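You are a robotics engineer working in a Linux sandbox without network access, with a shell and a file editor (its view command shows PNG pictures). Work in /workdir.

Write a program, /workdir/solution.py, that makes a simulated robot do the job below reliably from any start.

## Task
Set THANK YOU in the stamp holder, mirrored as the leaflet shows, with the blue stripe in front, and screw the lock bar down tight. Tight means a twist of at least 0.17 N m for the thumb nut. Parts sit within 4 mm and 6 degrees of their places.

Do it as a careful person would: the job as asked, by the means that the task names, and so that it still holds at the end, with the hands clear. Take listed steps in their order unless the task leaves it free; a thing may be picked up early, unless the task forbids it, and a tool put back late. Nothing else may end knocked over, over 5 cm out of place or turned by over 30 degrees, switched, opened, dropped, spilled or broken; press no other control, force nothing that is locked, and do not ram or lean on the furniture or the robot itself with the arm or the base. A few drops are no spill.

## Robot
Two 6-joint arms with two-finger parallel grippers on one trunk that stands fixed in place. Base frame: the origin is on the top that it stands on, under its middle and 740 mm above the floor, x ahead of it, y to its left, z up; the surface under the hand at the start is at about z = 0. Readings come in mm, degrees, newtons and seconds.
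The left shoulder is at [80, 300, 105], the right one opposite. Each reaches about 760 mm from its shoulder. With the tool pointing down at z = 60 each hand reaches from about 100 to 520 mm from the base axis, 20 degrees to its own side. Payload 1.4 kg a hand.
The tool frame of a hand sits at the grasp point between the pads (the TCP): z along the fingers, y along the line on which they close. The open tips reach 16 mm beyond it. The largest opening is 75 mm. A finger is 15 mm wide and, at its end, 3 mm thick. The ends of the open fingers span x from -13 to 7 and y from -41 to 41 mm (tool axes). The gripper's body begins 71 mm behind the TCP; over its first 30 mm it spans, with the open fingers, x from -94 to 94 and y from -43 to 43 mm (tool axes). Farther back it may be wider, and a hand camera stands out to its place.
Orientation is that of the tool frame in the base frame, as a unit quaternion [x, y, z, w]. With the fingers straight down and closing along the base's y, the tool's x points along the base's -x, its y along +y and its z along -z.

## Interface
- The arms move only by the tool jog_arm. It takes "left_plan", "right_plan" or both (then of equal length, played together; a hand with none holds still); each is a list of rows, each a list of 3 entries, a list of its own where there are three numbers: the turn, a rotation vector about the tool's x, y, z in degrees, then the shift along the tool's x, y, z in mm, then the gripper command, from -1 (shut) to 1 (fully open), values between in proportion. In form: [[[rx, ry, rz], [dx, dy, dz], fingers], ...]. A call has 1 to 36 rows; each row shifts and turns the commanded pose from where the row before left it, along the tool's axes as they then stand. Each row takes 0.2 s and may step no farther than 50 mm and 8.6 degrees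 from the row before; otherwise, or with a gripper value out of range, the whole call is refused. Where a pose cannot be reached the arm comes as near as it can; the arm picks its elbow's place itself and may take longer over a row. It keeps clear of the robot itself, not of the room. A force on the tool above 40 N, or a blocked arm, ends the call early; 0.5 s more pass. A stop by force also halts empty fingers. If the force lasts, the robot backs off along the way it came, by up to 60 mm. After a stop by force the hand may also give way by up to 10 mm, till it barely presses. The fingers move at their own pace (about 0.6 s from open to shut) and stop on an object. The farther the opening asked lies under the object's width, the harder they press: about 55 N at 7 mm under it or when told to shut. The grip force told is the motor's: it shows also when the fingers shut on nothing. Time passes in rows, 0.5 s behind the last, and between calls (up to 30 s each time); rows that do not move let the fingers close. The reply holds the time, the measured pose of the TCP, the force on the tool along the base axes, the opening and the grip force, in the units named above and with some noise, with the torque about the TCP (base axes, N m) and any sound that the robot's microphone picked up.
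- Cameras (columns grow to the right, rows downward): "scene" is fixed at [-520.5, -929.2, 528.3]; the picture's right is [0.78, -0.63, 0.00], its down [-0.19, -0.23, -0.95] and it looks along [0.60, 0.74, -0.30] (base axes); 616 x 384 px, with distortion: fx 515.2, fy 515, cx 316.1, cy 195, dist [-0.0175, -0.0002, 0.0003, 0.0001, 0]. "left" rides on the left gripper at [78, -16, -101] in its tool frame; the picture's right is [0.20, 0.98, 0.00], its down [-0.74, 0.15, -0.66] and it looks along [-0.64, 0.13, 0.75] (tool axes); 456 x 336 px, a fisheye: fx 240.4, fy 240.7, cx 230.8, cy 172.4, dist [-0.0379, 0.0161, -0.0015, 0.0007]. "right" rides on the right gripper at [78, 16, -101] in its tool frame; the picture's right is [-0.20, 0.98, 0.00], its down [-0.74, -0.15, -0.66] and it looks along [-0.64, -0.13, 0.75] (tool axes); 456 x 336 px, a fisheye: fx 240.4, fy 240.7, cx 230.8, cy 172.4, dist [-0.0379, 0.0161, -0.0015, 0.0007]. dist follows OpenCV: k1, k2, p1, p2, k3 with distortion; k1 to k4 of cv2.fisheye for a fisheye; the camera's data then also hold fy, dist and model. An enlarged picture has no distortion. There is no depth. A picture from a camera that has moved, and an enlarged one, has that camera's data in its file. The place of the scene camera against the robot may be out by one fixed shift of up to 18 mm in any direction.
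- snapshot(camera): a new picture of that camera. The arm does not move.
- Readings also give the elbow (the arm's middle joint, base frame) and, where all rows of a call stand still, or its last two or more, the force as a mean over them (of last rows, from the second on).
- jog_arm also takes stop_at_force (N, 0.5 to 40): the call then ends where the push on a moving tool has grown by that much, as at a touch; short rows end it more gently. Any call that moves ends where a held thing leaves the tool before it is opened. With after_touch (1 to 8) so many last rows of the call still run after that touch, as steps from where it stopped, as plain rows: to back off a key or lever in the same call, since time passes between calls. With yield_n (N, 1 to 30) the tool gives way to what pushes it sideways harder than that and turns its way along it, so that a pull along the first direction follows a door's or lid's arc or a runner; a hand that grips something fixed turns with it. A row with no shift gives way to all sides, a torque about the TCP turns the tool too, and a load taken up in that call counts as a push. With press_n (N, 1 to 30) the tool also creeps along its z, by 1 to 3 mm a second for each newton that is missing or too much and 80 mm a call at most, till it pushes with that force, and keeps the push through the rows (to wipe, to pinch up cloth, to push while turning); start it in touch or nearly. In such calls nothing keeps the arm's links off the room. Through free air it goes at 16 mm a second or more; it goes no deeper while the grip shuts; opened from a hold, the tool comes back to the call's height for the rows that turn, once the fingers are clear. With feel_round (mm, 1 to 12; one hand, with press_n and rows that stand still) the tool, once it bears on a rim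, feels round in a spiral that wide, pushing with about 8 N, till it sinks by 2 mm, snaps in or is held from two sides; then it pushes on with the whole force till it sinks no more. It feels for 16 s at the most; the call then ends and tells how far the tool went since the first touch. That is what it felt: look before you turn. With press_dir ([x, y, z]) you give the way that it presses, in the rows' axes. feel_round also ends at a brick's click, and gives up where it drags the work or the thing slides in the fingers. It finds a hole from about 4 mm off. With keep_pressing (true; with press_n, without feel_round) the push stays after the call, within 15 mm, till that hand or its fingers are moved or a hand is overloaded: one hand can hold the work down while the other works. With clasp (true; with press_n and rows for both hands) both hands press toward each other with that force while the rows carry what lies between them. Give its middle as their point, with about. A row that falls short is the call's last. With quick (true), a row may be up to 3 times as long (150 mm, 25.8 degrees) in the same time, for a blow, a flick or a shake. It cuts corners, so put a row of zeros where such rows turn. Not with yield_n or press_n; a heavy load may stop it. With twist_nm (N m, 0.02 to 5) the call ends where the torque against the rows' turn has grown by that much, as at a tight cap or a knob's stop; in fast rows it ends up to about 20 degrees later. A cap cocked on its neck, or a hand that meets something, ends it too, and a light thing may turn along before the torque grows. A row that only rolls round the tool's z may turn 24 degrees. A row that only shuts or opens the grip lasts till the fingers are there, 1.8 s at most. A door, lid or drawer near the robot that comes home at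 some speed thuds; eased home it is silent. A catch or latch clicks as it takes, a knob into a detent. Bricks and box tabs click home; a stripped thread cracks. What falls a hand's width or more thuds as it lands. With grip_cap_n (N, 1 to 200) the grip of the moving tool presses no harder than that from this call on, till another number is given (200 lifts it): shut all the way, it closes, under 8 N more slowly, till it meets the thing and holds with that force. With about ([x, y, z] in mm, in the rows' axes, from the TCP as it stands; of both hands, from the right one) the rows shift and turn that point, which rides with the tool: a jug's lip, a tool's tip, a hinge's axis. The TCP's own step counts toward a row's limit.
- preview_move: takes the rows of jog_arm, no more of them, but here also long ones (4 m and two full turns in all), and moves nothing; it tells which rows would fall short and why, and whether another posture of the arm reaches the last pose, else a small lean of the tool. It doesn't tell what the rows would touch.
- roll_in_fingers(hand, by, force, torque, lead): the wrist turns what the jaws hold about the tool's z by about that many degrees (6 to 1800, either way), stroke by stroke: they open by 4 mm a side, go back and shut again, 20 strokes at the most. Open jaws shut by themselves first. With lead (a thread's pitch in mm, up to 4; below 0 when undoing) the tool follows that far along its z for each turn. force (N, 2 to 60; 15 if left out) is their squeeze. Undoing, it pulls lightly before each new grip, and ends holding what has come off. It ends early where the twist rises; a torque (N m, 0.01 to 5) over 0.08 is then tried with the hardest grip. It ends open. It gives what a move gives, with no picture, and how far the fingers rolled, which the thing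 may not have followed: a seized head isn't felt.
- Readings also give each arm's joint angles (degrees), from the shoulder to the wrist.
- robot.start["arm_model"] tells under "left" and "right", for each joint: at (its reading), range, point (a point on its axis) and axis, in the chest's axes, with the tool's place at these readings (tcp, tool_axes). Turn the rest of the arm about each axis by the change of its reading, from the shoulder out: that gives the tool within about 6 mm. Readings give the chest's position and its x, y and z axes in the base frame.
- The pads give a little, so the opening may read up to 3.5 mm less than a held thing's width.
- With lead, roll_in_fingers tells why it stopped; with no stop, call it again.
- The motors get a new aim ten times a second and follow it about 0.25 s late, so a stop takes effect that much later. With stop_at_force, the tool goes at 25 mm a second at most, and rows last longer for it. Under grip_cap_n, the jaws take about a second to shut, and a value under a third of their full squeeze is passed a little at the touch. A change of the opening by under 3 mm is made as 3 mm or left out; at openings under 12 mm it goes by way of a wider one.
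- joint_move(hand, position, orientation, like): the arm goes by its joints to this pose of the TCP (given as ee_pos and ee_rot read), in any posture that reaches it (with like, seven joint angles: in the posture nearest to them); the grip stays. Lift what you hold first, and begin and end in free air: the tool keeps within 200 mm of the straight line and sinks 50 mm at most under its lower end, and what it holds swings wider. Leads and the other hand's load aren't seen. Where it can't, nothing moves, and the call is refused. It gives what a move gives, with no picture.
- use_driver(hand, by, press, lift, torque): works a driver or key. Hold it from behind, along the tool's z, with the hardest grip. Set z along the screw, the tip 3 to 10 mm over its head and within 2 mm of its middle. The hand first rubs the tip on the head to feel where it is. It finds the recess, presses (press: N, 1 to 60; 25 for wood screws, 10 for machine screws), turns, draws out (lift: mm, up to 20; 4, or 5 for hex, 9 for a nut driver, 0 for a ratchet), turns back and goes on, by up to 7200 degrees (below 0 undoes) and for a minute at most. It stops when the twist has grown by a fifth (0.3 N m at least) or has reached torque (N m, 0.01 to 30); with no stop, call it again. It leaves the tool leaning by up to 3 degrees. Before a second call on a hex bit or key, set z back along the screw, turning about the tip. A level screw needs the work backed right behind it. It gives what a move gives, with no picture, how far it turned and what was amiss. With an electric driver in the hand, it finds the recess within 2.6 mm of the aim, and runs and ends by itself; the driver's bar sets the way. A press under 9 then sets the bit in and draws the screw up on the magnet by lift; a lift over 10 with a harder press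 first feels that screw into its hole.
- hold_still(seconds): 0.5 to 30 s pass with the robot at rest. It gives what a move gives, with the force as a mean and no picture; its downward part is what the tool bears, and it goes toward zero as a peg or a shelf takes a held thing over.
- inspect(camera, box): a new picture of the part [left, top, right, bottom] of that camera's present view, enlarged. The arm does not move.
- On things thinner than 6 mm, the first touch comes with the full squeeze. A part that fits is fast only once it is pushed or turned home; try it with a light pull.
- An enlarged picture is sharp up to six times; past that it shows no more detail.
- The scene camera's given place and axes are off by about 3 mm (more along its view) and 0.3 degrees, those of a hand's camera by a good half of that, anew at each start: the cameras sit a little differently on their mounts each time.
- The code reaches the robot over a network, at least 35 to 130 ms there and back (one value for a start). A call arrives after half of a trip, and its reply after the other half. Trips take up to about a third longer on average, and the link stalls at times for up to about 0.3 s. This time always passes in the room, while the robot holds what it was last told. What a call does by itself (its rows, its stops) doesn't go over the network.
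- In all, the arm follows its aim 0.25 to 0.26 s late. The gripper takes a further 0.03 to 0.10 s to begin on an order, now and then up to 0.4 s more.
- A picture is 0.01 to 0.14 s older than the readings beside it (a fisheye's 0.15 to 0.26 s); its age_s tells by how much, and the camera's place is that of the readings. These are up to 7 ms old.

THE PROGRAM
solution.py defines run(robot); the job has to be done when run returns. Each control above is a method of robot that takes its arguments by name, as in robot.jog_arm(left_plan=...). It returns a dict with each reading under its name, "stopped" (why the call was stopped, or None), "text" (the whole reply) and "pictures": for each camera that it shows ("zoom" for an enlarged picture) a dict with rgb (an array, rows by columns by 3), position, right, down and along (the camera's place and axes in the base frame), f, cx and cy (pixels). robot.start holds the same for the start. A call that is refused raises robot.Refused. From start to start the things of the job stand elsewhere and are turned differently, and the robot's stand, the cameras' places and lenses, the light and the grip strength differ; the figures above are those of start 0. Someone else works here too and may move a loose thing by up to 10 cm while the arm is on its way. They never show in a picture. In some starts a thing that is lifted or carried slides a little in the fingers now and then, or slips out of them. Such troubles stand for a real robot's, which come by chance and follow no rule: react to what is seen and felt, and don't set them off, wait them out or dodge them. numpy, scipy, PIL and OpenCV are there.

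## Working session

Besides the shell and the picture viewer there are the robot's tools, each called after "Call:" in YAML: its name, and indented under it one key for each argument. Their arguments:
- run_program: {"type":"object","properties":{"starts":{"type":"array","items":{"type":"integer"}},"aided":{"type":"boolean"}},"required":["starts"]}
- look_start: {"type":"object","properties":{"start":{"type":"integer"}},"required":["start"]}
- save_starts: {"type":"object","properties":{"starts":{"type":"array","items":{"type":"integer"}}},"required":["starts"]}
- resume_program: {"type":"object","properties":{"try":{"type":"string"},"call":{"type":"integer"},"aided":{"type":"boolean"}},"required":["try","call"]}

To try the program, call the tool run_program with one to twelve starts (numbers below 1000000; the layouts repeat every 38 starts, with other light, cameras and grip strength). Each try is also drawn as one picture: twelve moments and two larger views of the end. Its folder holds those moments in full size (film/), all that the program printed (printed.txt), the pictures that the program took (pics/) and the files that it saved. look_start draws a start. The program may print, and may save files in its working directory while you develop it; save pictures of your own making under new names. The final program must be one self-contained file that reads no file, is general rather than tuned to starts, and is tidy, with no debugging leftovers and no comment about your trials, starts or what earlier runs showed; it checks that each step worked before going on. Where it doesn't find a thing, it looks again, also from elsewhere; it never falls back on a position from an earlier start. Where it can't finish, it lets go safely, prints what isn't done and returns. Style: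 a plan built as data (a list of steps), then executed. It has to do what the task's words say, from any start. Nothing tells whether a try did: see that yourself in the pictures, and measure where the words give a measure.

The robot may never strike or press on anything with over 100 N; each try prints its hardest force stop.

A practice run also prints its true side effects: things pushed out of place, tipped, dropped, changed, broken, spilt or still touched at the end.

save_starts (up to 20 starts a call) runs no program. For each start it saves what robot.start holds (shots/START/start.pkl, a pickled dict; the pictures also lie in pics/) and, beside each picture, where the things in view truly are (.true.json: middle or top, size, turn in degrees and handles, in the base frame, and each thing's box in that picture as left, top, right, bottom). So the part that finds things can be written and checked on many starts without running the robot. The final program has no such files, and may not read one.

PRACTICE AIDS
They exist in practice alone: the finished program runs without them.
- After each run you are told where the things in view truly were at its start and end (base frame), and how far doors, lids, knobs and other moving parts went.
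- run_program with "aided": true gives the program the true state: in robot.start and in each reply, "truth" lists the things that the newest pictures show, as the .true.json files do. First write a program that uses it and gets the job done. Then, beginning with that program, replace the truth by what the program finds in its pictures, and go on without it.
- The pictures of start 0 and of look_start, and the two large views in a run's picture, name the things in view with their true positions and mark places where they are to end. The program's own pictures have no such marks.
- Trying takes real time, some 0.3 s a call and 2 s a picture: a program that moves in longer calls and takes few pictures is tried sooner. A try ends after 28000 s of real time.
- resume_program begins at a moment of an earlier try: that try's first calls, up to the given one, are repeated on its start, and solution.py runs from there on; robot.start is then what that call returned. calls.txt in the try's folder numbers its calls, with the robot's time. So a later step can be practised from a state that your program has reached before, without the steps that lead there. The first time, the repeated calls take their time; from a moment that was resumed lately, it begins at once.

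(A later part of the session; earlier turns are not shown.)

Call:
run_program:
  starts: [188,189,190,191,192,194,195,196,197,198,199,252]
  aided: false

```text
start 188: the program ran to its end; ended at 1775 s after 895 calls; force stops 0; side effects: none; picture: runs/057_start188/film.png
truly, at the start (base frame, mm): stamp holder middle [351.0, -18.0, 21.0], turned -90.0 degrees; letter t block middle [193.0, -67.0, 17.0], turned 119.0 degrees; letter h block middle [221.0, 65.0, 17.0], turned -160.0 degrees; letter a block middle [298.0, 188.0, 17.0], turned 80.0 degrees; letter n block middle [318.0, 118.0, 17.0], turned -167.0 degrees; letter k block middle [269.0, 88.0, 17.0], turned 160.0 degrees; heart block middle [497.0, 128.0, 17.0], turned -164.0 degrees; letter y block middle [448.0, -156.0, 17.0], turned 4.0 degrees; letter o block middle [393.0, 115.0, 17.0], turned -37.0 degrees; letter u block middle [236.0, 163.0, 17.0], turned -143.0 degrees; heart block middle [163.0, 240.0, 17.0], turned -105.0 degrees; lock bar middle [459.0, 62.0, 6.0], turned 89.0 degrees; thumb nut middle [260.0, -56.0, 7.0], turned -66.0 degrees; thumb nut middle [198.0, -265.0, 7.0], turned 24.0 degrees; lantern post middle [435.0, -383.0, 80.0], turned 90.0 degrees; letter v block middle [325.0, 265.0, 17.0], turned -89.0 degrees
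truly, at the end (base frame, mm): stamp holder middle [351.0, -18.0, 21.0], turned -90.0 degrees; letter t block middle [376.0, -58.0, 29.0], turned -90.0 degrees; letter h block middle [376.0, -38.0, 29.0], turned 90.0 degrees; letter a block middle [376.0, -18.0, 29.0], turned -90.0 degrees; letter n block middle [376.0, 2.0, 29.0], turned 90.0 degrees; letter k block middle [376.0, 22.0, 29.0], turned -90.0 degrees; heart block middle [333.0, 22.0, 29.0], turned -90.0 degrees; letter y block middle [333.0, -38.0, 29.0], turned -90.0 degrees; letter o block middle [333.0, -18.0, 29.0], turned -90.0 degrees; letter u block middle [333.0, 2.0, 29.0], turned -91.0 degrees; heart block middle [333.0, -58.0, 29.0], turned -90.0 degrees; lock bar middle [355.0, -17.0, 24.0], turned 90.0 degrees; thumb nut middle [355.0, -88.0, 36.0], turned -145.0 degrees; thumb nut middle [354.0, 52.0, 36.0], turned -150.0 degrees; pink mailer middle [112.0, 690.0, 2.0], turned -90.0 degrees; pink mailer back wall middle [203.0, 690.0, 2.0], turned to -0.0 degrees (shut 90.0, open 0.0)
truly, parts that move: pink mailer back wall turns from 90 (shut) to 0 (open) degrees: -0 at the start, -0 to -0 on the way, -0 at the end; pink mailer right back ear turns from 90 (shut) to 0 (open) degrees: 0 at the start, 0 to 0 on the way, 0 at the end; pink mailer right wall top turns from 90 (shut) to 0 (open) degrees: 0 at the start, 0 to 0 on the way, 0 at the end; pink mailer right lid wing turns from 90 (shut) to 0 (open) degrees: 0 at the start, 0 to 0 on the way, 0 at the end
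THANK YOU is set and the lock bar is tight.

start 189: the program ran to its end; ended at 1753 s after 907 calls; force stops 0; side effects: none; picture: runs/057_start189/film.png
truly, at the start (base frame, mm): stamp holder middle [336.0, 10.0, 21.0], turned -90.0 degrees; letter t block middle [400.0, -204.0, 17.0], turned 26.0 degrees; letter h block middle [241.0, 304.0, 17.0], turned -48.0 degrees; letter a block middle [167.0, -134.0, 17.0], turned -180.0 degrees; letter n block middle [403.0, 255.0, 17.0], turned -78.0 degrees; letter k block middle [188.0, 140.0, 17.0], turned -110.0 degrees; heart block middle [231.0, 29.0, 17.0], turned 5.0 degrees; letter y block middle [212.0, -35.0, 17.0], turned -11.0 degrees; letter o block middle [297.0, 138.0, 17.0], turned -147.0 degrees; letter u block middle [484.0, 149.0, 17.0], turned 64.0 degrees; heart block middle [286.0, -123.0, 17.0], turned 143.0 degrees; lock bar middle [451.0, -3.0, 6.0], turned -101.0 degrees; thumb nut middle [458.0, -122.0, 7.0], turned -173.0 degrees; thumb nut middle [185.0, 50.0, 7.0], turned 139.0 degrees; lantern post middle [435.0, -383.0, 80.0], turned 90.0 degrees; letter v block middle [325.0, 265.0, 17.0], turned -89.0 degrees
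truly, at the end (base frame, mm): stamp holder middle [336.0, 10.0, 21.0], turned -90.0 degrees; letter t block middle [361.0, -31.0, 29.0], turned -90.0 degrees; letter h block middle [361.0, -11.0, 29.0], turned -90.0 degrees; letter a block middle [361.0, 10.0, 29.0], turned -90.0 degrees; letter n block middle [361.0, 30.0, 29.0], turned 90.0 degrees; letter k block middle [361.0, 50.0, 29.0], turned -90.0 degrees; heart block middle [318.0, -30.0, 29.0], turned -90.0 degrees; letter y block middle [318.0, -10.0, 29.0], turned -90.0 degrees; letter o block middle [318.0, 10.0, 29.0], turned 90.0 degrees; letter u block middle [318.0, 30.0, 29.0], turned -90.0 degrees; heart block middle [318.0, 50.0, 29.0], turned -90.0 degrees; lock bar middle [340.0, 10.0, 24.0], turned -90.0 degrees; thumb nut middle [340.0, 80.0, 36.0], turned -36.0 degrees; thumb nut middle [339.0, -60.0, 36.0], turned 58.0 degrees; pink mailer middle [112.0, 690.0, 2.0], turned -90.0 degrees; pink mailer front wall middle [22.0, 690.0, 2.0], turned to 0.0 degrees (shut 90.0, open 0.0)
truly, parts that move: pink mailer front wall turns from 90 (shut) to 0 (open) degrees: 0 at the start, 0 to 0 on the way, 0 at the end; pink mailer right back ear turns from 90 (shut) to 0 (open) degrees: 0 at the start, 0 to 0 on the way, 0 at the end; pink mailer right outer wall turns from 90 (shut) to 0 (open) degrees: -0 at the start, -0 to -0 on the way, -0 at the end; pink mailer right lid wing turns from 90 (shut) to 0 (open) degrees: 0 at the start, 0 to 0 on the way, 0 at the end; pink mailer right inner wall turns from 90 (shut) to 0 (open) degrees: 0 at the start, 0 to 0 on the way, 0 at the end; pink mailer back wall turns from 90 (shut) to 0 (open) degrees: -0 at the start, -0 to -0 on the way, -0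 at the end
set the left heart: it is not there any more
THANK YOU is set and the lock bar is tight.

start 190: the program ran to its end; ended at 1982 s after 985 calls; force stops 0; side effects: none; picture: runs/057_start190/film.png
truly, at the start (base frame, mm): stamp holder middle [281.0, -29.0, 21.0], turned -105.0 degrees; letter t block middle [376.0, -195.0, 17.0], turned 177.0 degrees; letter h block middle [194.0, 128.0, 17.0], turned -5.0 degrees; letter a block middle [337.0, -156.0, 17.0], turned 85.0 degrees; letter n block middle [267.0, 137.0, 17.0], turned 168.0 degrees; letter k block middle [423.0, 110.0, 17.0], turned 116.0 degrees; heart block middle [161.0, 195.0, 17.0], turned -11.0 degrees; letter y block middle [176.0, 33.0, 17.0], turned -17.0 degrees; letter o block middle [410.0, -335.0, 17.0], turned 3.0 degrees; letter u block middle [241.0, 293.0, 17.0], turned -25.0 degrees; heart block middle [294.0, -188.0, 17.0], turned 23.0 degrees; lock bar middle [392.0, -84.0, 6.0], turned -92.0 degrees; thumb nut middle [62.0, -64.0, 7.0], turned 60.0 degrees; thumb nut middle [178.0, -180.0, 7.0], turned 131.0 degrees; lantern post middle [385.0, -433.0, 80.0], turned 90.0 degrees; letter e block middle [275.0, -295.0, 17.0], turned -87.0 degrees
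truly, at the end (base frame, mm): stamp holder middle [280.0, -29.0, 21.0], turned -106.0 degrees; letter t block middle [293.0, -75.0, 29.0], turned -106.0 degrees; letter h block middle [299.0, -56.0, 29.0], turned -106.0 degrees; letter a block middle [304.0, -37.0, 29.0], turned -106.0 degrees; letter n block middle [310.0, -17.0, 29.0], turned 74.0 degrees; letter k block middle [315.0, 3.0, 29.0], turned -106.0 degrees; heart block middle [273.0, 14.0, 29.0], turned -106.0 degrees; letter y block middle [257.0, -44.0, 29.0], turned -106.0 degrees; letter o block middle [263.0, -24.0, 29.0], turned 74.0 degrees; letter u block middle [268.0, -5.0, 29.0], turned -106.0 degrees; heart block middle [252.0, -63.0, 29.0], turned -106.0 degrees; lock bar middle [283.0, -30.0, 24.0], turned -106.0 degrees; thumb nut middle [302.0, 37.0, 36.0], turned -102.0 degrees; thumb nut middle [264.0, -97.0, 36.0], turned -110.0 degrees; pink mailer back wall middle [153.0, 640.0, 2.0], turned to -0.0 degrees (shut 90.0, open 0.0); doily panel middle [235.0, -575.0, 59.0], turned 0.0 degrees
truly, parts that move: pink mailer back wall turns from 90 (shut) to 0 (open) degrees: -0 at the start, -0 to -0 on the way, -0 at the end; pink mailer lid turns from 90 (shut) to 0 (open) degrees: -0 at the start, -0 to -0 on the way, -0 at the end; pink mailer tuck flap turns from 90 (shut) to 0 (open) degrees: -0 at the start, -0 to -0 on the way, -0 at the end
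THANK YOU is set and the lock bar is tight.

start 191: the program ran to its end; ended at 2294 s after 1085 calls; force stops 0; side effects: none; picture: runs/057_start191/film.png
truly, at the start (base frame, mm): stamp holder middle [368.0, 20.0, 21.0], turned 96.0 degrees; letter t block middle [231.0, 96.0, 17.0], turned 121.0 degrees; letter a block middle [169.0, -11.0, 17.0], turned 137.0 degrees; letter n block middle [326.0, 186.0, 17.0], turned -161.0 degrees; letter k block middle [499.0, 35.0, 17.0], turned 131.0 degrees; heart block middle [471.0, 207.0, 17.0], turned 138.0 degrees; letter y block middle [501.0, -36.0, 17.0], turned -129.0 degrees; letter o block middle [330.0, -285.0, 17.0], turned 110.0 degrees; letter u block middle [381.0, 286.0, 17.0], turned -30.0 degrees; heart block middle [201.0, -108.0, 17.0], turned 169.0 degrees; lock bar middle [455.0, 10.0, 6.0], turned -88.0 degrees; thumb nut middle [404.0, -144.0, 7.0], turned -138.0 degrees; thumb nut middle [476.0, -161.0, 7.0], turned -42.0 degrees; lantern post middle [435.0, -383.0, 80.0], turned 90.0 degrees; letter v block middle [325.0, 265.0, 17.0], turned -89.0 degrees; letter e block middle [325.0, -245.0, 17.0], turned -87.0 degrees
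truly, at the end (base frame, mm): stamp holder middle [361.0, 18.0, 21.0], turned -99.0 degrees; letter t block middle [380.0, -26.0, 29.0], turned -99.0 degrees; letter h block middle [383.0, -6.0, 29.0], turned -99.0 degrees; letter a block middle [386.0, 14.0, 29.0], turned -99.0 degrees; letter n block middle [389.0, 34.0, 29.0], turned 81.0 degrees; letter k block middle [392.0, 54.0, 29.0], turned -99.0 degrees; heart block middle [337.0, -18.0, 29.0], turned -99.0 degrees; letter y block middle [340.0, 1.0, 29.0], turned -99.0 degrees; letter o block middle [343.0, 21.0, 29.0], turned -99.0 degrees; letter u block middle [346.0, 41.0, 29.0], turned -99.0 degrees; heart block middle [349.0, 61.0, 29.0], turned -99.0 degrees; lock bar middle [365.0, 18.0, 24.0], turned -99.0 degrees; thumb nut middle [354.0, -51.0, 36.0], turned 136.0 degrees; thumb nut middle [375.0, 87.0, 36.0], turned 57.0 degrees; pink mailer middle [112.0, 690.0, 2.0], turned -90.0 degrees; pink mailer back wall middle [203.0, 690.0, 2.0], turned to -0.0 degrees (shut 90.0, open 0.0)
truly, parts that move: pink mailer back wall turns from 90 (shut) to 0 (open) degrees: -0 at the start, -0 to -0 on the way, -0 at the end; pink mailer front wall turns from 90 (shut) to 0 (open) degrees: 0 at the start, 0 to 0 on the way, 0 at the end; pink mailer right outer wall turns from 90 (shut) to 0 (open) degrees: -0 at the start, -0 to -0 on the way, -0 at the end; pink mailer right lid wing turns from 90 (shut) to 0 (open) degrees: 0 at the start, 0 to 0 on the way, 0 at the end; pink mailer right inner wall turns from 90 (shut) to 0 (open) degrees: 0 at the start, 0 to 0 on the way, 0 at the end; pink mailer right back ear turns from 90 (shut) to 0 (open) degrees: 0 at the start, 0 to 0 on the way, 0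 at the end
check both rows and put the lock bar on: it does not go on
THANK YOU is set and the lock bar is tight.

start 192: the program ran to its end; ended at 1791 s after 852 calls; force stops 0; side effects: none; picture: runs/057_start192/film.png
truly, at the start (base frame, mm): stamp holder middle [331.0, 49.0, 21.0], turned -81.0 degrees; letter t block middle [348.0, -326.0, 17.0], turned 63.0 degrees; letter h block middle [395.0, 299.0, 17.0], turned 131.0 degrees; letter a block middle [392.0, -115.0, 17.0], turned -168.0 degrees; letter n block middle [233.0, -80.0, 17.0], turned -108.0 degrees; letter k block middle [424.0, 151.0, 17.0], turned 38.0 degrees; heart block middle [168.0, 145.0, 17.0], turned -86.0 degrees; letter y block middle [455.0, -190.0, 17.0], turned 177.0 degrees; letter o block middle [149.0, -134.0, 17.0], turned 48.0 degrees; letter u block middle [197.0, -13.0, 17.0], turned -86.0 degrees; heart block middle [200.0, 311.0, 17.0], turned 57.0 degrees; lock bar middle [464.0, -40.0, 6.0], turned 87.0 degrees; thumb nut middle [481.0, 75.0, 7.0], turned 62.0 degrees; thumb nut middle [282.0, -99.0, 7.0], turned 132.0 degrees; lantern post middle [435.0, -383.0, 80.0], turned 90.0 degrees; letter v block middle [325.0, 265.0, 17.0], turned -89.0 degrees
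truly, at the end (base frame, mm): stamp holder middle [330.0, 49.0, 21.0], turned -81.0 degrees; letter t block middle [361.0, 13.0, 29.0], turned -81.0 degrees; letter h block middle [358.0, 32.0, 29.0], turned 99.0 degrees; letter a block middle [355.0, 52.0, 29.0], turned -81.0 degrees; letter n block middle [352.0, 72.0, 29.0], turned -81.0 degrees; letter k block middle [349.0, 92.0, 29.0], turned -82.0 degrees; heart block middle [306.0, 86.0, 29.0], turned -82.0 degrees; letter y block middle [315.0, 26.0, 29.0], turned -81.0 degrees; letter o block middle [313.0, 46.0, 29.0], turned 99.0 degrees; letter u block middle [309.0, 66.0, 29.0], turned -82.0 degrees; heart block middle [318.0, 6.0, 29.0], turned -81.0 degrees; lock bar middle [334.0, 50.0, 24.0], turned 99.0 degrees; thumb nut middle [323.0, 119.0, 36.0], turned 59.0 degrees; thumb nut middle [344.0, -20.0, 36.0], turned 61.0 degrees; pink mailer middle [112.0, 690.0, 2.0], turned -90.0 degrees; pink mailer back wall middle [203.0, 690.0, 2.0], turned to -0.0 degrees (shut 90.0, open 0.0)
truly, parts that move: pink mailer right back ear turns from 90 (shut) to 0 (open) degrees: 0 at the start, 0 to 0 on the way, 0 at the end; pink mailer lid turns from 90 (shut) to 0 (open) degrees: -0 at the start, -0 to -0 on the way, -0 at the end; pink mailer right lid wing turns from 90 (shut) to 0 (open) degrees: 0 at the start, 0 to 0 on the way, 0 at the end; pink mailer right outer wall turns from 90 (shut) to 0 (open) degrees: -0 at the start, -0 to -0 on the way, -0 at the end; pink mailer back wall turns from 90 (shut) to 0 (open) degrees: -0 at the start, -0 to -0 on the way, -0 at the end
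THANK YOU is set and the lock bar is tight.

start 194: the program ran to its end; ended at 1808 s after 952 calls; force stops 0; side effects: none; picture: runs/057_start194/film.png
truly, at the start (base frame, mm): stamp holder middle [294.0, 5.0, 21.0], turned -93.0 degrees; letter t block middle [151.0, 45.0, 17.0], turned 79.0 degrees; letter h block middle [269.0, 207.0, 17.0], turned 90.0 degrees; letter a block middle [277.0, -135.0, 17.0], turned -134.0 degrees; letter n block middle [352.0, 257.0, 17.0], turned -15.0 degrees; letter k block middle [104.0, -62.0, 17.0], turned -28.0 degrees; heart block middle [248.0, 129.0, 17.0], turned 78.0 degrees; letter y block middle [309.0, -190.0, 17.0], turned 132.0 degrees; letter o block middle [378.0, -225.0, 17.0], turned -36.0 degrees; letter u block middle [154.0, 85.0, 17.0], turned -177.0 degrees; heart block middle [138.0, 174.0, 17.0], turned 25.0 degrees; lock bar middle [404.0, 51.0, 6.0], turned 69.0 degrees; thumb nut middle [203.0, 81.0, 7.0], turned 142.0 degrees; thumb nut middle [159.0, -80.0, 7.0], turned -24.0 degrees; lantern post middle [385.0, -383.0, 80.0], turned 90.0 degrees; lantern post middle [385.0, -431.0, 80.0], turned 90.0 degrees
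truly, at the end (base frame, mm): stamp holder middle [294.0, 5.0, 21.0], turned -92.0 degrees; letter t block middle [317.0, -36.0, 29.0], turned -92.0 degrees; letter h block middle [318.0, -17.0, 29.0], turned 88.0 degrees; letter a block middle [319.0, 3.0, 29.0], turned -92.0 degrees; letter n block middle [320.0, 24.0, 29.0], turned -93.0 degrees; letter k block middle [320.0, 43.0, 29.0], turned -93.0 degrees; heart block middle [274.0, -35.0, 29.0], turned -92.0 degrees; letter y block middle [275.0, -15.0, 29.0], turned -92.0 degrees; letter o block middle [276.0, 6.0, 29.0], turned 88.0 degrees; letter u block middle [277.0, 26.0, 29.0], turned -92.0 degrees; heart block middle [278.0, 46.0, 29.0], turned -92.0 degrees; lock bar middle [297.0, 5.0, 24.0], turned 88.0 degrees; thumb nut middle [294.0, -65.0, 36.0], turned 61.0 degrees; thumb nut middle [300.0, 75.0, 36.0], turned -147.0 degrees; pink mailer back wall middle [153.0, 690.0, 2.0], turned to -0.0 degrees (shut 90.0, open 0.0); pink mailer middle [62.0, 690.0, 2.0], turned -90.0 degrees
truly, parts that move: pink mailer back wall turns from 90 (shut) to 0 (open) degrees: -0 at the start, -0 to -0 on the way, -0 at the end; pink mailer right lid wing turns from 90 (shut) to 0 (open) degrees: 0 at the start, 0 to 0 on the way, 0 at the end; pink mailer tuck flap turns from 90 (shut) to 0 (open) degrees: -0 at the start, -0 to -0 on the way, -0 at the end
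THANK YOU is set and the lock bar is tight.

start 195: the program ran to its end; ended at 1708 s after 903 calls; force stops 0; side effects: none; picture: runs/057_start195/film.png
truly, at the start (base frame, mm): stamp holder middle [336.0, 10.0, 21.0], turned -90.0 degrees; letter t block middle [141.0, 6.0, 17.0], turned 28.0 degrees; letter h block middle [406.0, 232.0, 17.0], turned -45.0 degrees; letter a block middle [414.0, -26.0, 17.0], turned 106.0 degrees; letter n block middle [247.0, -47.0, 17.0], turned 43.0 degrees; letter k block middle [406.0, 181.0, 17.0], turned -93.0 degrees; heart block middle [240.0, 202.0, 17.0], turned 87.0 degrees; letter y block middle [209.0, -133.0, 17.0], turned -167.0 degrees; letter o block middle [47.0, -94.0, 17.0], turned -5.0 degrees; letter u block middle [201.0, -5.0, 17.0], turned 119.0 degrees; heart block middle [285.0, 194.0, 17.0], turned 97.0 degrees; lock bar middle [455.0, 10.0, 6.0], turned -88.0 degrees; thumb nut middle [276.0, -138.0, 7.0], turned -131.0 degrees; thumb nut middle [355.0, -144.0, 7.0], turned 127.0 degrees; lantern post middle [435.0, -383.0, 80.0], turned 90.0 degrees; letter v block middle [325.0, 265.0, 17.0], turned -89.0 degrees
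truly, at the end (base frame, mm): stamp holder middle [336.0, 10.0, 21.0], turned -91.0 degrees; letter t block middle [361.0, -31.0, 29.0], turned -91.0 degrees; letter h block middle [361.0, -11.0, 29.0], turned -91.0 degrees; letter a block middle [361.0, 9.0, 29.0], turned -91.0 degrees; letter n block middle [361.0, 29.0, 29.0], turned -91.0 degrees; letter k block middle [362.0, 50.0, 29.0], turned -91.0 degrees; heart block middle [318.0, 50.0, 29.0], turned -91.0 degrees; letter y block middle [318.0, -11.0, 29.0], turned -90.0 degrees; letter o block middle [318.0, 9.0, 29.0], turned -90.0 degrees; letter u block middle [318.0, 29.0, 29.0], turned -90.0 degrees; heart block middle [318.0, -31.0, 29.0], turned -90.0 degrees; lock bar middle [340.0, 9.0, 24.0], turned -90.0 degrees; thumb nut middle [339.0, -60.0, 36.0], turned 143.0 degrees; thumb nut middle [340.0, 80.0, 36.0], turned 137.0 degrees; pink mailer middle [112.0, 690.0, 2.0], turned -90.0 degrees; pink mailer back wall middle [203.0, 690.0, 2.0], turned to -0.0 degrees (shut 90.0, open 0.0)
truly, parts that move: pink mailer back wall turns from 90 (shut) to 0 (open) degrees: -0 at the start, -0 to -0 on the way, -0 at the end; pink mailer right back ear turns from 90 (shut) to 0 (open) degrees: 0 at the start, 0 to 0 on the way, 0 at the end; pink mailer right outer wall turns from 90 (shut) to 0 (open) degrees: -0 at the start, -0 to -0 on the way, -0 at the end; pink mailer right lid wing turns from 90 (shut) to 0 (open) degrees: 0 at the start, 0 to 0 on the way, 0 at the end
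THANK YOU is set and the lock bar is tight.

start 196: the program ran to its end; ended at 1991 s after 1041 calls; force stops 0; side effects: none; picture: runs/057_start196/film.png
truly, at the start (base frame, mm): stamp holder middle [258.0, 47.0, 21.0], turned -89.0 degrees; letter t block middle [0.0, -124.0, 17.0], turned 81.0 degrees; letter h block middle [149.0, 14.0, 17.0], turned -124.0 degrees; letter a block middle [300.0, -125.0, 17.0], turned -64.0 degrees; heart block middle [203.0, 336.0, 17.0], turned 75.0 degrees; letter y block middle [135.0, 66.0, 17.0], turned 124.0 degrees; letter o block middle [99.0, -46.0, 17.0], turned 161.0 degrees; letter u block middle [210.0, 170.0, 17.0], turned -158.0 degrees; heart block middle [387.0, 148.0, 17.0], turned -153.0 degrees; lock bar middle [373.0, 22.0, 6.0], turned -103.0 degrees; thumb nut middle [316.0, -198.0, 7.0], turned -121.0 degrees; lantern post middle [335.0, -383.0, 80.0], turned 90.0 degrees; lantern post middle [335.0, -431.0, 80.0], turned 90.0 degrees; letter v block middle [225.0, 265.0, 17.0], turned -89.0 degrees; lantern post middle [335.0, -479.0, 80.0], turned 0.0 degrees; post holder middle [335.0, -455.0, 10.0], turned -90.0 degrees
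truly, at the end (base frame, mm): stamp holder middle [257.0, 47.0, 21.0], turned -89.0 degrees; letter t block middle [283.0, 7.0, 29.0], turned -89.0 degrees; letter h block middle [283.0, 27.0, 29.0], turned -89.0 degrees; letter a block middle [282.0, 47.0, 29.0], turned -89.0 degrees; letter n block middle [282.0, 67.0, 29.0], turned 91.0 degrees; letter k block middle [282.0, 87.0, 29.0], turned -89.0 degrees; heart block middle [240.0, 6.0, 29.0], turned -89.0 degrees; letter y block middle [239.0, 26.0, 29.0], turned -89.0 degrees; letter o block middle [239.0, 46.0, 29.0], turned 91.0 degrees; letter u block middle [239.0, 66.0, 29.0], turned -89.0 degrees; heart block middle [238.0, 87.0, 29.0], turned -89.0 degrees; lock bar middle [261.0, 47.0, 24.0], turned -89.0 degrees; thumb nut middle [262.0, -23.0, 36.0], turned -62.0 degrees; thumb nut middle [259.0, 117.0, 36.0], turned 16.0 degrees; pink mailer back wall middle [103.0, 690.0, 2.0], turned to -0.0 degrees (shut 90.0, open 0.0); doily panel middle [185.0, -525.0, 59.0], turned 0.0 degrees
truly, parts that move: pink mailer back wall turns from 90 (shut) to 0 (open) degrees: -0 at the start, -0 to -0 on the way, -0 at the end; pink mailer lid turns from 90 (shut) to 0 (open) degrees: -0 at the start, -0 to -0 on the way, -0 at the end; pink mailer right back ear turns from 90 (shut) to 0 (open) degrees: 0 at the start, 0 to 0 on the way, 0 at the end; pink mailer right lid wing turns from 90 (shut) to 0 (open) degrees: 0 at the start, 0 to 0 on the way, 0 at the end; pink mailer tuck flap turns from 90 (shut) to 0 (open) degrees: -0 at the start, -0 to -0 on the way, -0 at the end
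set the right heart: the fingers did not get round it
set the right heart: stopped in row 4 (left hand): the held thing left the tool; the commanded pose is now the measured one
THANK YOU is set and the lock bar is tight.

start 197: the program ran to its end; ended at 1904 s after 988 calls; force stops 0; side effects: none; picture: runs/057_start197/film.png
truly, at the start (base frame, mm): stamp holder middle [339.0, -2.0, 21.0], turned -97.0 degrees; letter t block middle [425.0, -150.0, 17.0], turned -177.0 degrees; letter h block middle [452.0, 131.0, 17.0], turned -114.0 degrees; letter a block middle [196.0, 226.0, 17.0], turned 159.0 degrees; letter n block middle [313.0, 160.0, 17.0], turned -15.0 degrees; letter k block middle [242.0, -11.0, 17.0], turned 14.0 degrees; heart block middle [262.0, 149.0, 17.0], turned 102.0 degrees; letter y block middle [146.0, -48.0, 17.0], turned 149.0 degrees; letter o block middle [405.0, -262.0, 17.0], turned -166.0 degrees; letter u block middle [234.0, 305.0, 17.0], turned 163.0 degrees; heart block middle [286.0, -162.0, 17.0], turned 39.0 degrees; lock bar middle [446.0, -34.0, 6.0], turned 100.0 degrees; thumb nut middle [238.0, 48.0, 7.0], turned 99.0 degrees; thumb nut middle [130.0, 24.0, 7.0], turned 71.0 degrees; lantern post middle [435.0, -383.0, 80.0], turned 90.0 degrees; letter v block middle [325.0, 265.0, 17.0], turned -89.0 degrees
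truly, at the end (base frame, mm): stamp holder middle [338.0, -2.0, 21.0], turned -97.0 degrees; letter t block middle [358.0, -46.0, 29.0], turned -97.0 degrees; letter h block middle [360.0, -26.0, 29.0], turned 83.0 degrees; letter a block middle [363.0, -6.0, 29.0], turned -97.0 degrees; letter n block middle [365.0, 13.0, 29.0], turned -97.0 degrees; letter k block middle [368.0, 33.0, 29.0], turned -97.0 degrees; heart block middle [315.0, -40.0, 29.0], turned -97.0 degrees; letter y block middle [317.0, -21.0, 29.0], turned -97.0 degrees; letter o block middle [320.0, -1.0, 29.0], turned -97.0 degrees; letter u block middle [322.0, 19.0, 29.0], turned -97.0 degrees; heart block middle [325.0, 39.0, 29.0], turned -97.0 degrees; lock bar middle [341.0, -3.0, 24.0], turned 83.0 degrees; thumb nut middle [332.0, -72.0, 36.0], turned 11.0 degrees; thumb nut middle [350.0, 66.0, 36.0], turned -70.0 degrees; pink mailer middle [112.0, 690.0, 2.0], turned -90.0 degrees; pink mailer back wall middle [203.0, 690.0, 2.0], turned to -0.0 degrees (shut 90.0, open 0.0)
truly, parts that move: pink mailer back wall turns from 90 (shut) to 0 (open) degrees: -0 at the start, -0 to -0 on the way, -0 at the end; pink mailer right back ear turns from 90 (shut) to 0 (open) degrees: 0 at the start, 0 to 0 on the way, 0 at the end; pink mailer right outer wall turns from 90 (shut) to 0 (open) degrees: -0 at the start, -0 to -0 on the way, -0 at the end; pink mailer right lid wing turns from 90 (shut) to 0 (open) degrees: 0 at the start, 0 to 0 on the way, 0 at the end; pink mailer right inner wall turns from 90 (shut) to 0 (open) degrees: 0 at the start, 0 to 0 on the way, 0 at the end
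THANK YOU is set and the lock bar is tight.

start 198: the program ran to its end; ended at 2103 s after 1064 calls; force stops 0; side effects: none; picture: runs/057_start198/film.png
truly, at the start (base frame, mm): stamp holder middle [292.0, -26.0, 21.0], turned -100.0 degrees; letter t block middle [170.0, -18.0, 17.0], turned 173.0 degrees; letter h block middle [107.0, -130.0, 17.0], turned -31.0 degrees; letter a block middle [244.0, -208.0, 17.0], turned 91.0 degrees; letter n block middle [125.0, -72.0, 17.0], turned 117.0 degrees; letter k block middle [189.0, -68.0, 17.0], turned -37.0 degrees; heart block middle [78.0, -23.0, 17.0], turned 135.0 degrees; letter y block middle [288.0, -165.0, 17.0], turned 174.0 degrees; letter u block middle [373.0, 125.0, 17.0], turned 15.0 degrees; heart block middle [283.0, 173.0, 17.0], turned -50.0 degrees; lock bar middle [414.0, -139.0, 6.0], turned -99.0 degrees; thumb nut middle [198.0, 76.0, 7.0], turned 71.0 degrees; thumb nut middle [329.0, -352.0, 7.0], turned 60.0 degrees; lantern post middle [385.0, -433.0, 80.0], turned 90.0 degrees; letter e block middle [275.0, -295.0, 17.0], turned -87.0 degrees; letter v block middle [275.0, 215.0, 17.0], turned -89.0 degrees
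truly, at the end (base frame, mm): stamp holder middle [291.0, -25.0, 21.0], turned -100.0 degrees; letter h block middle [312.0, -50.0, 29.0], turned -100.0 degrees; letter a block middle [316.0, -31.0, 29.0], turned -100.0 degrees; letter n block middle [319.0, -11.0, 29.0], turned 80.0 degrees; letter k block middle [323.0, 9.0, 29.0], turned -100.0 degrees; heart block middle [280.0, 18.0, 29.0], turned -100.0 degrees; letter y block middle [270.0, -43.0, 29.0], turned -100.0 degrees; letter o block middle [273.0, -23.0, 29.0], turned 80.0 degrees; letter u block middle [277.0, -3.0, 29.0], turned -100.0 degrees; heart block middle [266.0, -62.0, 29.0], turned -100.0 degrees; lock bar middle [295.0, -27.0, 24.0], turned -100.0 degrees; thumb nut middle [282.0, -95.0, 36.0], turned -44.0 degrees; thumb nut middle [307.0, 43.0, 36.0], turned -148.0 degrees; pink mailer back wall middle [153.0, 640.0, 2.0], turned to -0.0 degrees (shut 90.0, open 0.0); doily panel middle [235.0, -575.0, 59.0], turned 0.0 degrees; pink mailer middle [62.0, 640.0, 2.0], turned -90.0 degrees
truly, parts that move: pink mailer back wall turns from 90 (shut) to 0 (open) degrees: -0 at the start, -0 to -0 on the way, -0 at the end; pink mailer right lid wing turns from 90 (shut) to 0 (open) degrees: 0 at the start, 0 to 0 on the way, 0 at the end; pink mailer lid turns from 90 (shut) to 0 (open) degrees: -0 at the start, -0 to -0 on the way, -0 at the end; pink mailer left back ear turns from 90 (shut) to 0 (open) degrees: 0 at the start, 0 to 0 on the way, 0 at the end
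set T: stopped in row 7 (right hand): the held thing left the tool; the commanded pose is now the measured one
set U: stopped in row 4 (left hand): the held thing left the tool; the commanded pose is now the measured one
THANK YOU is set and the lock bar is tight.

start 199: the program ran to its end; ended at 1827 s after 942 calls; force stops 0; side effects: none; picture: runs/057_start199/film.png
truly, at the start (base frame, mm): stamp holder middle [261.0, 19.0, 21.0], turned -97.0 degrees; letter t block middle [416.0, -83.0, 17.0], turned -168.0 degrees; letter h block middle [111.0, 135.0, 17.0], turned -26.0 degrees; letter n block middle [408.0, 246.0, 17.0], turned -119.0 degrees; letter k block middle [338.0, 182.0, 17.0], turned 64.0 degrees; heart block middle [292.0, 154.0, 17.0], turned -97.0 degrees; letter y block middle [404.0, -142.0, 17.0], turned -178.0 degrees; letter o block middle [43.0, -104.0, 17.0], turned 117.0 degrees; letter u block middle [254.0, 196.0, 17.0], turned 127.0 degrees; heart block middle [109.0, 51.0, 17.0], turned -7.0 degrees; lock bar middle [391.0, 30.0, 6.0], turned 57.0 degrees; thumb nut middle [356.0, -221.0, 7.0], turned 26.0 degrees; thumb nut middle [123.0, -119.0, 7.0], turned -177.0 degrees; lantern post middle [385.0, -333.0, 80.0], turned 90.0 degrees; letter v block middle [275.0, 315.0, 17.0], turned -89.0 degrees; letter e block middle [275.0, -195.0, 17.0], turned -87.0 degrees
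truly, at the end (base frame, mm): stamp holder middle [261.0, 19.0, 21.0], turned -96.0 degrees; letter t block middle [281.0, -24.0, 29.0], turned -96.0 degrees; letter h block middle [283.0, -4.0, 29.0], turned -96.0 degrees; letter a block middle [286.0, 16.0, 29.0], turned -96.0 degrees; letter n block middle [288.0, 36.0, 29.0], turned 84.0 degrees; letter k block middle [290.0, 56.0, 29.0], turned -96.0 degrees; heart block middle [247.0, 62.0, 29.0], turned -96.0 degrees; letter y block middle [240.0, 1.0, 29.0], turned -96.0 degrees; letter o block middle [243.0, 21.0, 29.0], turned -96.0 degrees; letter u block middle [245.0, 42.0, 29.0], turned -96.0 degrees; heart block middle [238.0, -19.0, 29.0], turned -96.0 degrees; lock bar middle [264.0, 19.0, 24.0], turned -96.0 degrees; thumb nut middle [256.0, -51.0, 36.0], turned 85.0 degrees; thumb nut middle [272.0, 89.0, 36.0], turned 72.0 degrees; pink mailer right back ear middle [151.0, 624.0, 2.0], turned to 0.0 degrees (shut 90.0, open 0.0); pink mailer back wall middle [153.0, 740.0, 2.0], turned to -0.0 degrees (shut 90.0, open 0.0)
truly, parts that move: pink mailer right outer wall turns from 90 (shut) to 0 (open) degrees: -0 at the start, -0 to -0 on the way, -0 at the end; pink mailer back wall turns from 90 (shut) to 0 (open) degrees: -0 at the start, -0 to -0 on the way, -0 at the end; pink mailer right wall top turns from 90 (shut) to 0 (open) degrees: 0 at the start, 0 to 0 on the way, 0 at the end; pink mailer right lid wing turns from 90 (shut) to 0 (open) degrees: 0 at the start, 0 to 0 on the way, 0 at the end; pink mailer right inner wall turns from 90 (shut) to 0 (open) degrees: 0 at the start, 0 to 0 on the way, 0 at the end; pink mailer right back ear turns from 90 (shut) to 0 (open) degrees: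 0 at the start, 0 to 0 on the way, 0 at the end
THANK YOU is set and the lock bar is tight.

start 252: the program ran to its end; ended at 1873 s after 973 calls; force stops 0; side effects: none; picture: runs/057_start252/film.png
truly, at the start (base frame, mm): stamp holder middle [357.0, 35.0, 21.0], turned -87.0 degrees; letter t block middle [367.0, -113.0, 17.0], turned -164.0 degrees; letter h block middle [254.0, -150.0, 17.0], turned -74.0 degrees; letter a block middle [225.0, -315.0, 17.0], turned -55.0 degrees; letter n block middle [323.0, -167.0, 17.0], turned 51.0 degrees; letter k block middle [215.0, -105.0, 17.0], turned 89.0 degrees; letter y block middle [277.0, -95.0, 17.0], turned 24.0 degrees; letter o block middle [450.0, -122.0, 17.0], turned -172.0 degrees; letter u block middle [249.0, 43.0, 17.0], turned -35.0 degrees; heart block middle [180.0, 73.0, 17.0], turned -155.0 degrees; lock bar middle [452.0, 13.0, 6.0], turned -92.0 degrees; thumb nut middle [513.0, -218.0, 7.0], turned 116.0 degrees; lantern post middle [435.0, -383.0, 80.0], turned 90.0 degrees; letter v block middle [325.0, 265.0, 17.0], turned -89.0 degrees; letter e block middle [325.0, -245.0, 17.0], turned -87.0 degrees; lantern post middle [435.0, -431.0, 80.0], turned 90.0 degrees
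truly, at the end (base frame, mm): stamp holder middle [357.0, 36.0, 21.0], turned -86.0 degrees; letter t block middle [385.0, -3.0, 29.0], turned -87.0 degrees; letter h block middle [384.0, 17.0, 29.0], turned -87.0 degrees; letter a block middle [382.0, 37.0, 29.0], turned -87.0 degrees; letter n block middle [381.0, 57.0, 29.0], turned 94.0 degrees; letter k block middle [380.0, 77.0, 29.0], turned -86.0 degrees; heart block middle [336.0, 75.0, 29.0], turned -86.0 degrees; letter y block middle [340.0, 14.0, 29.0], turned -86.0 degrees; letter o block middle [340.0, 34.0, 29.0], turned -86.0 degrees; letter u block middle [338.0, 54.0, 29.0], turned -86.0 degrees; heart block middle [341.0, -6.0, 29.0], turned -86.0 degrees; lock bar middle [360.0, 36.0, 24.0], turned -86.0 degrees; thumb nut middle [365.0, -34.0, 36.0], turned 123.0 degrees; thumb nut middle [356.0, 106.0, 36.0], turned -164.0 degrees; doily panel middle [285.0, -525.0, 59.0], turned 0.0 degrees; doily panel middle [285.0, -487.0, 59.0], turned 0.0 degrees
truly, parts that move: pink mailer back wall turns from 90 (shut) to 0 (open) degrees: -0 at the start, -0 to -0 on the way, -0 at the end; pink mailer right back ear turns from 90 (shut) to 0 (open) degrees: 0 at the start, 0 to 0 on the way, 0 at the end; pink mailer lid turns from 90 (shut) to 0 (open) degrees: -0 at the start, -0 to -0 on the way, -0 at the end; pink mailer right lid wing turns from 90 (shut) to 0 (open) degrees: 0 at the start, 0 to 0 on the way, 0 at the end; pink mailer right outer wall turns from 90 (shut) to 0 (open) degrees: -0 at the start, -0 to -0 on the way, -0 at the end
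set A: stopped in row 11 (right hand): the held thing left the tool; the commanded pose is now the measured one
put the right nut on: stopped in row 8 (right hand): the held thing left the tool; the commanded pose is now the measured one
THANK YOU is set and the lock bar is tight.
```

```bash
cd /workdir && cat dev/ends.py && python dev/ends.py 057 && cp /tmp/a.png /tmp/ends057.png && ls runs/057_start198 runs/057_start198/pics | tail -20 && python -c "
from PIL import Image; print(Image.open('/tmp/ends057.png').size)"
```

```text
"""first and last film frame of runs, side by side: ends.py PREFIX -> /tmp/a.png"""
import sys,glob,cv2,numpy as np
runs=[r for a in sys.argv[1:] for r in sorted(glob.glob('/workdir/runs/%s'%(a if '_' in a else a+'_*')))]
ims=[]
for r in runs:
    fs=sorted(glob.glob(r+'/film/*')); a,b=[cv2.resize(cv2.imread(f),(400,250),interpolation=cv2.INTER_AREA) for f in (fs[0],fs[-1])]
    cv2.putText(a,r.split('/')[-1],(4,16),0,.55,(0,0,255),2); ims.append(np.hstack([a,b]))
ims+=[ims[0]*0]*(len(ims)%2)
cv2.imwrite('/tmp/a.png',np.vstack([np.hstack(ims[k:k+2]) for k in range(0,len(ims),2)]))
848_zoom.json
848_zoom.png
851_zoom.json
851_zoom.png
856_zoom.json
856_zoom.png
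857_zoom.json
857_zoom.png
876_zoom.json
876_zoom.png
894_zoom.json
894_zoom.png
912_zoom.json
912_zoom.png
930_zoom.json
930_zoom.png
955_zoom.json
955_zoom.png
984_zoom.json
984_zoom.png
(1600, 1500)
```

View /workdir/runs/057_start198/film.png

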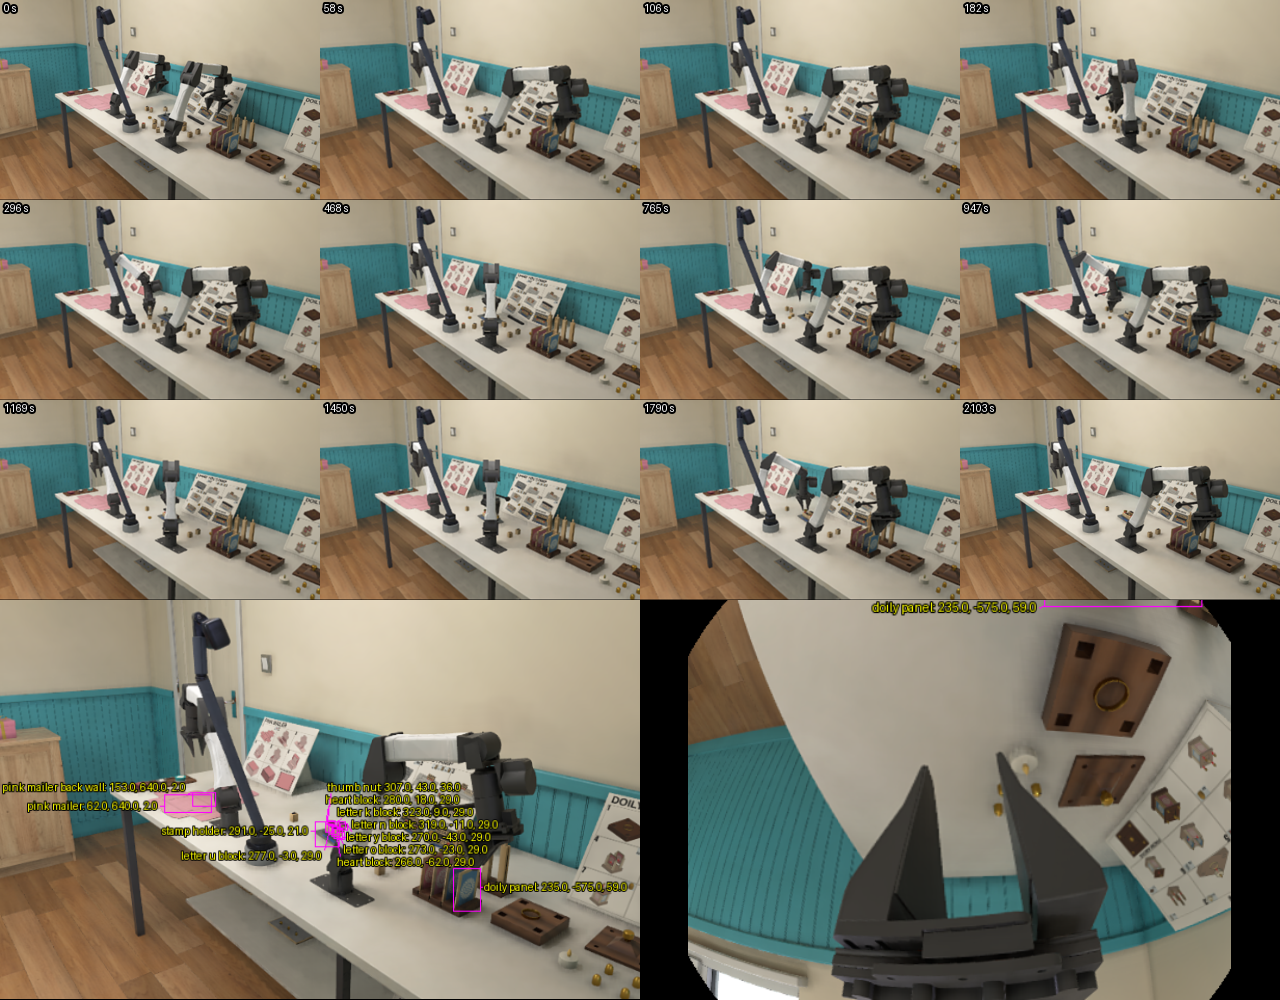

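```bash
cd /workdir && cat > /tmp/last.py <<'E'
import glob,cv2,numpy as np,re,sys
ims=[]
for r in sorted(glob.glob('/workdir/runs/057_*')):
    fs=sorted(glob.glob(r+'/pics/*.png'),key=lambda f:int(re.match(r'\d+',f.split('/')[-1]).group()))
    print(r,[f.split('/')[-1] for f in fs[-4:]])
    a=cv2.imread(fs[-1]); a=cv2.resize(a,(480,354))
    cv2.putText(a,r.split('/')[-1]+' '+fs[-1].split('/')[-1],(4,16),0,.5,(0,0,255),2); ims.append(a)
cv2.imwrite('/tmp/last.png',np.vstack([np.hstack(ims[k:k+3]) for k in range(0,len(ims),3)]))
E
python /tmp/last.py
```

```text
/workdir/runs/057_start188 ['877_zoom.png', '894_zoom.png', '922_zoom.png', '947_zoom.png']
/workdir/runs/057_start189 ['879_zoom.png', '897_zoom.png', '916_zoom.png', '945_zoom.png']
/workdir/runs/057_start190 ['956_zoom.png', '975_zoom.png', '995_zoom.png', '1026_zoom.png']
/workdir/runs/057_start191 ['1062_zoom.png', '1079_zoom.png', '1101_zoom.png', '1130_zoom.png']
/workdir/runs/057_start192 ['837_zoom.png', '855_zoom.png', '883_zoom.png', '906_zoom.png']
/workdir/runs/057_start194 ['931_zoom.png', '948_zoom.png', '977_zoom.png', '1003_zoom.png']
/workdir/runs/057_start195 ['864_zoom.png', '881_zoom.png', '900_zoom.png', '932_zoom.png']
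/workdir/runs/057_start196 ['1021_zoom.png', '1041_zoom.png', '1069_zoom.png', '1095_zoom.png']
/workdir/runs/057_start197 ['956_zoom.png', '975_zoom.png', '999_zoom.png', '1029_zoom.png']
/workdir/runs/057_start198 ['1040_zoom.png', '1058_zoom.png', '1076_zoom.png', '1107_zoom.png']
/workdir/runs/057_start199 ['911_zoom.png', '930_zoom.png', '950_zoom.png', '979_zoom.png']
/workdir/runs/057_start252 ['943_zoom.png', '960_zoom.png', '979_zoom.png', '1011_zoom.png']
```

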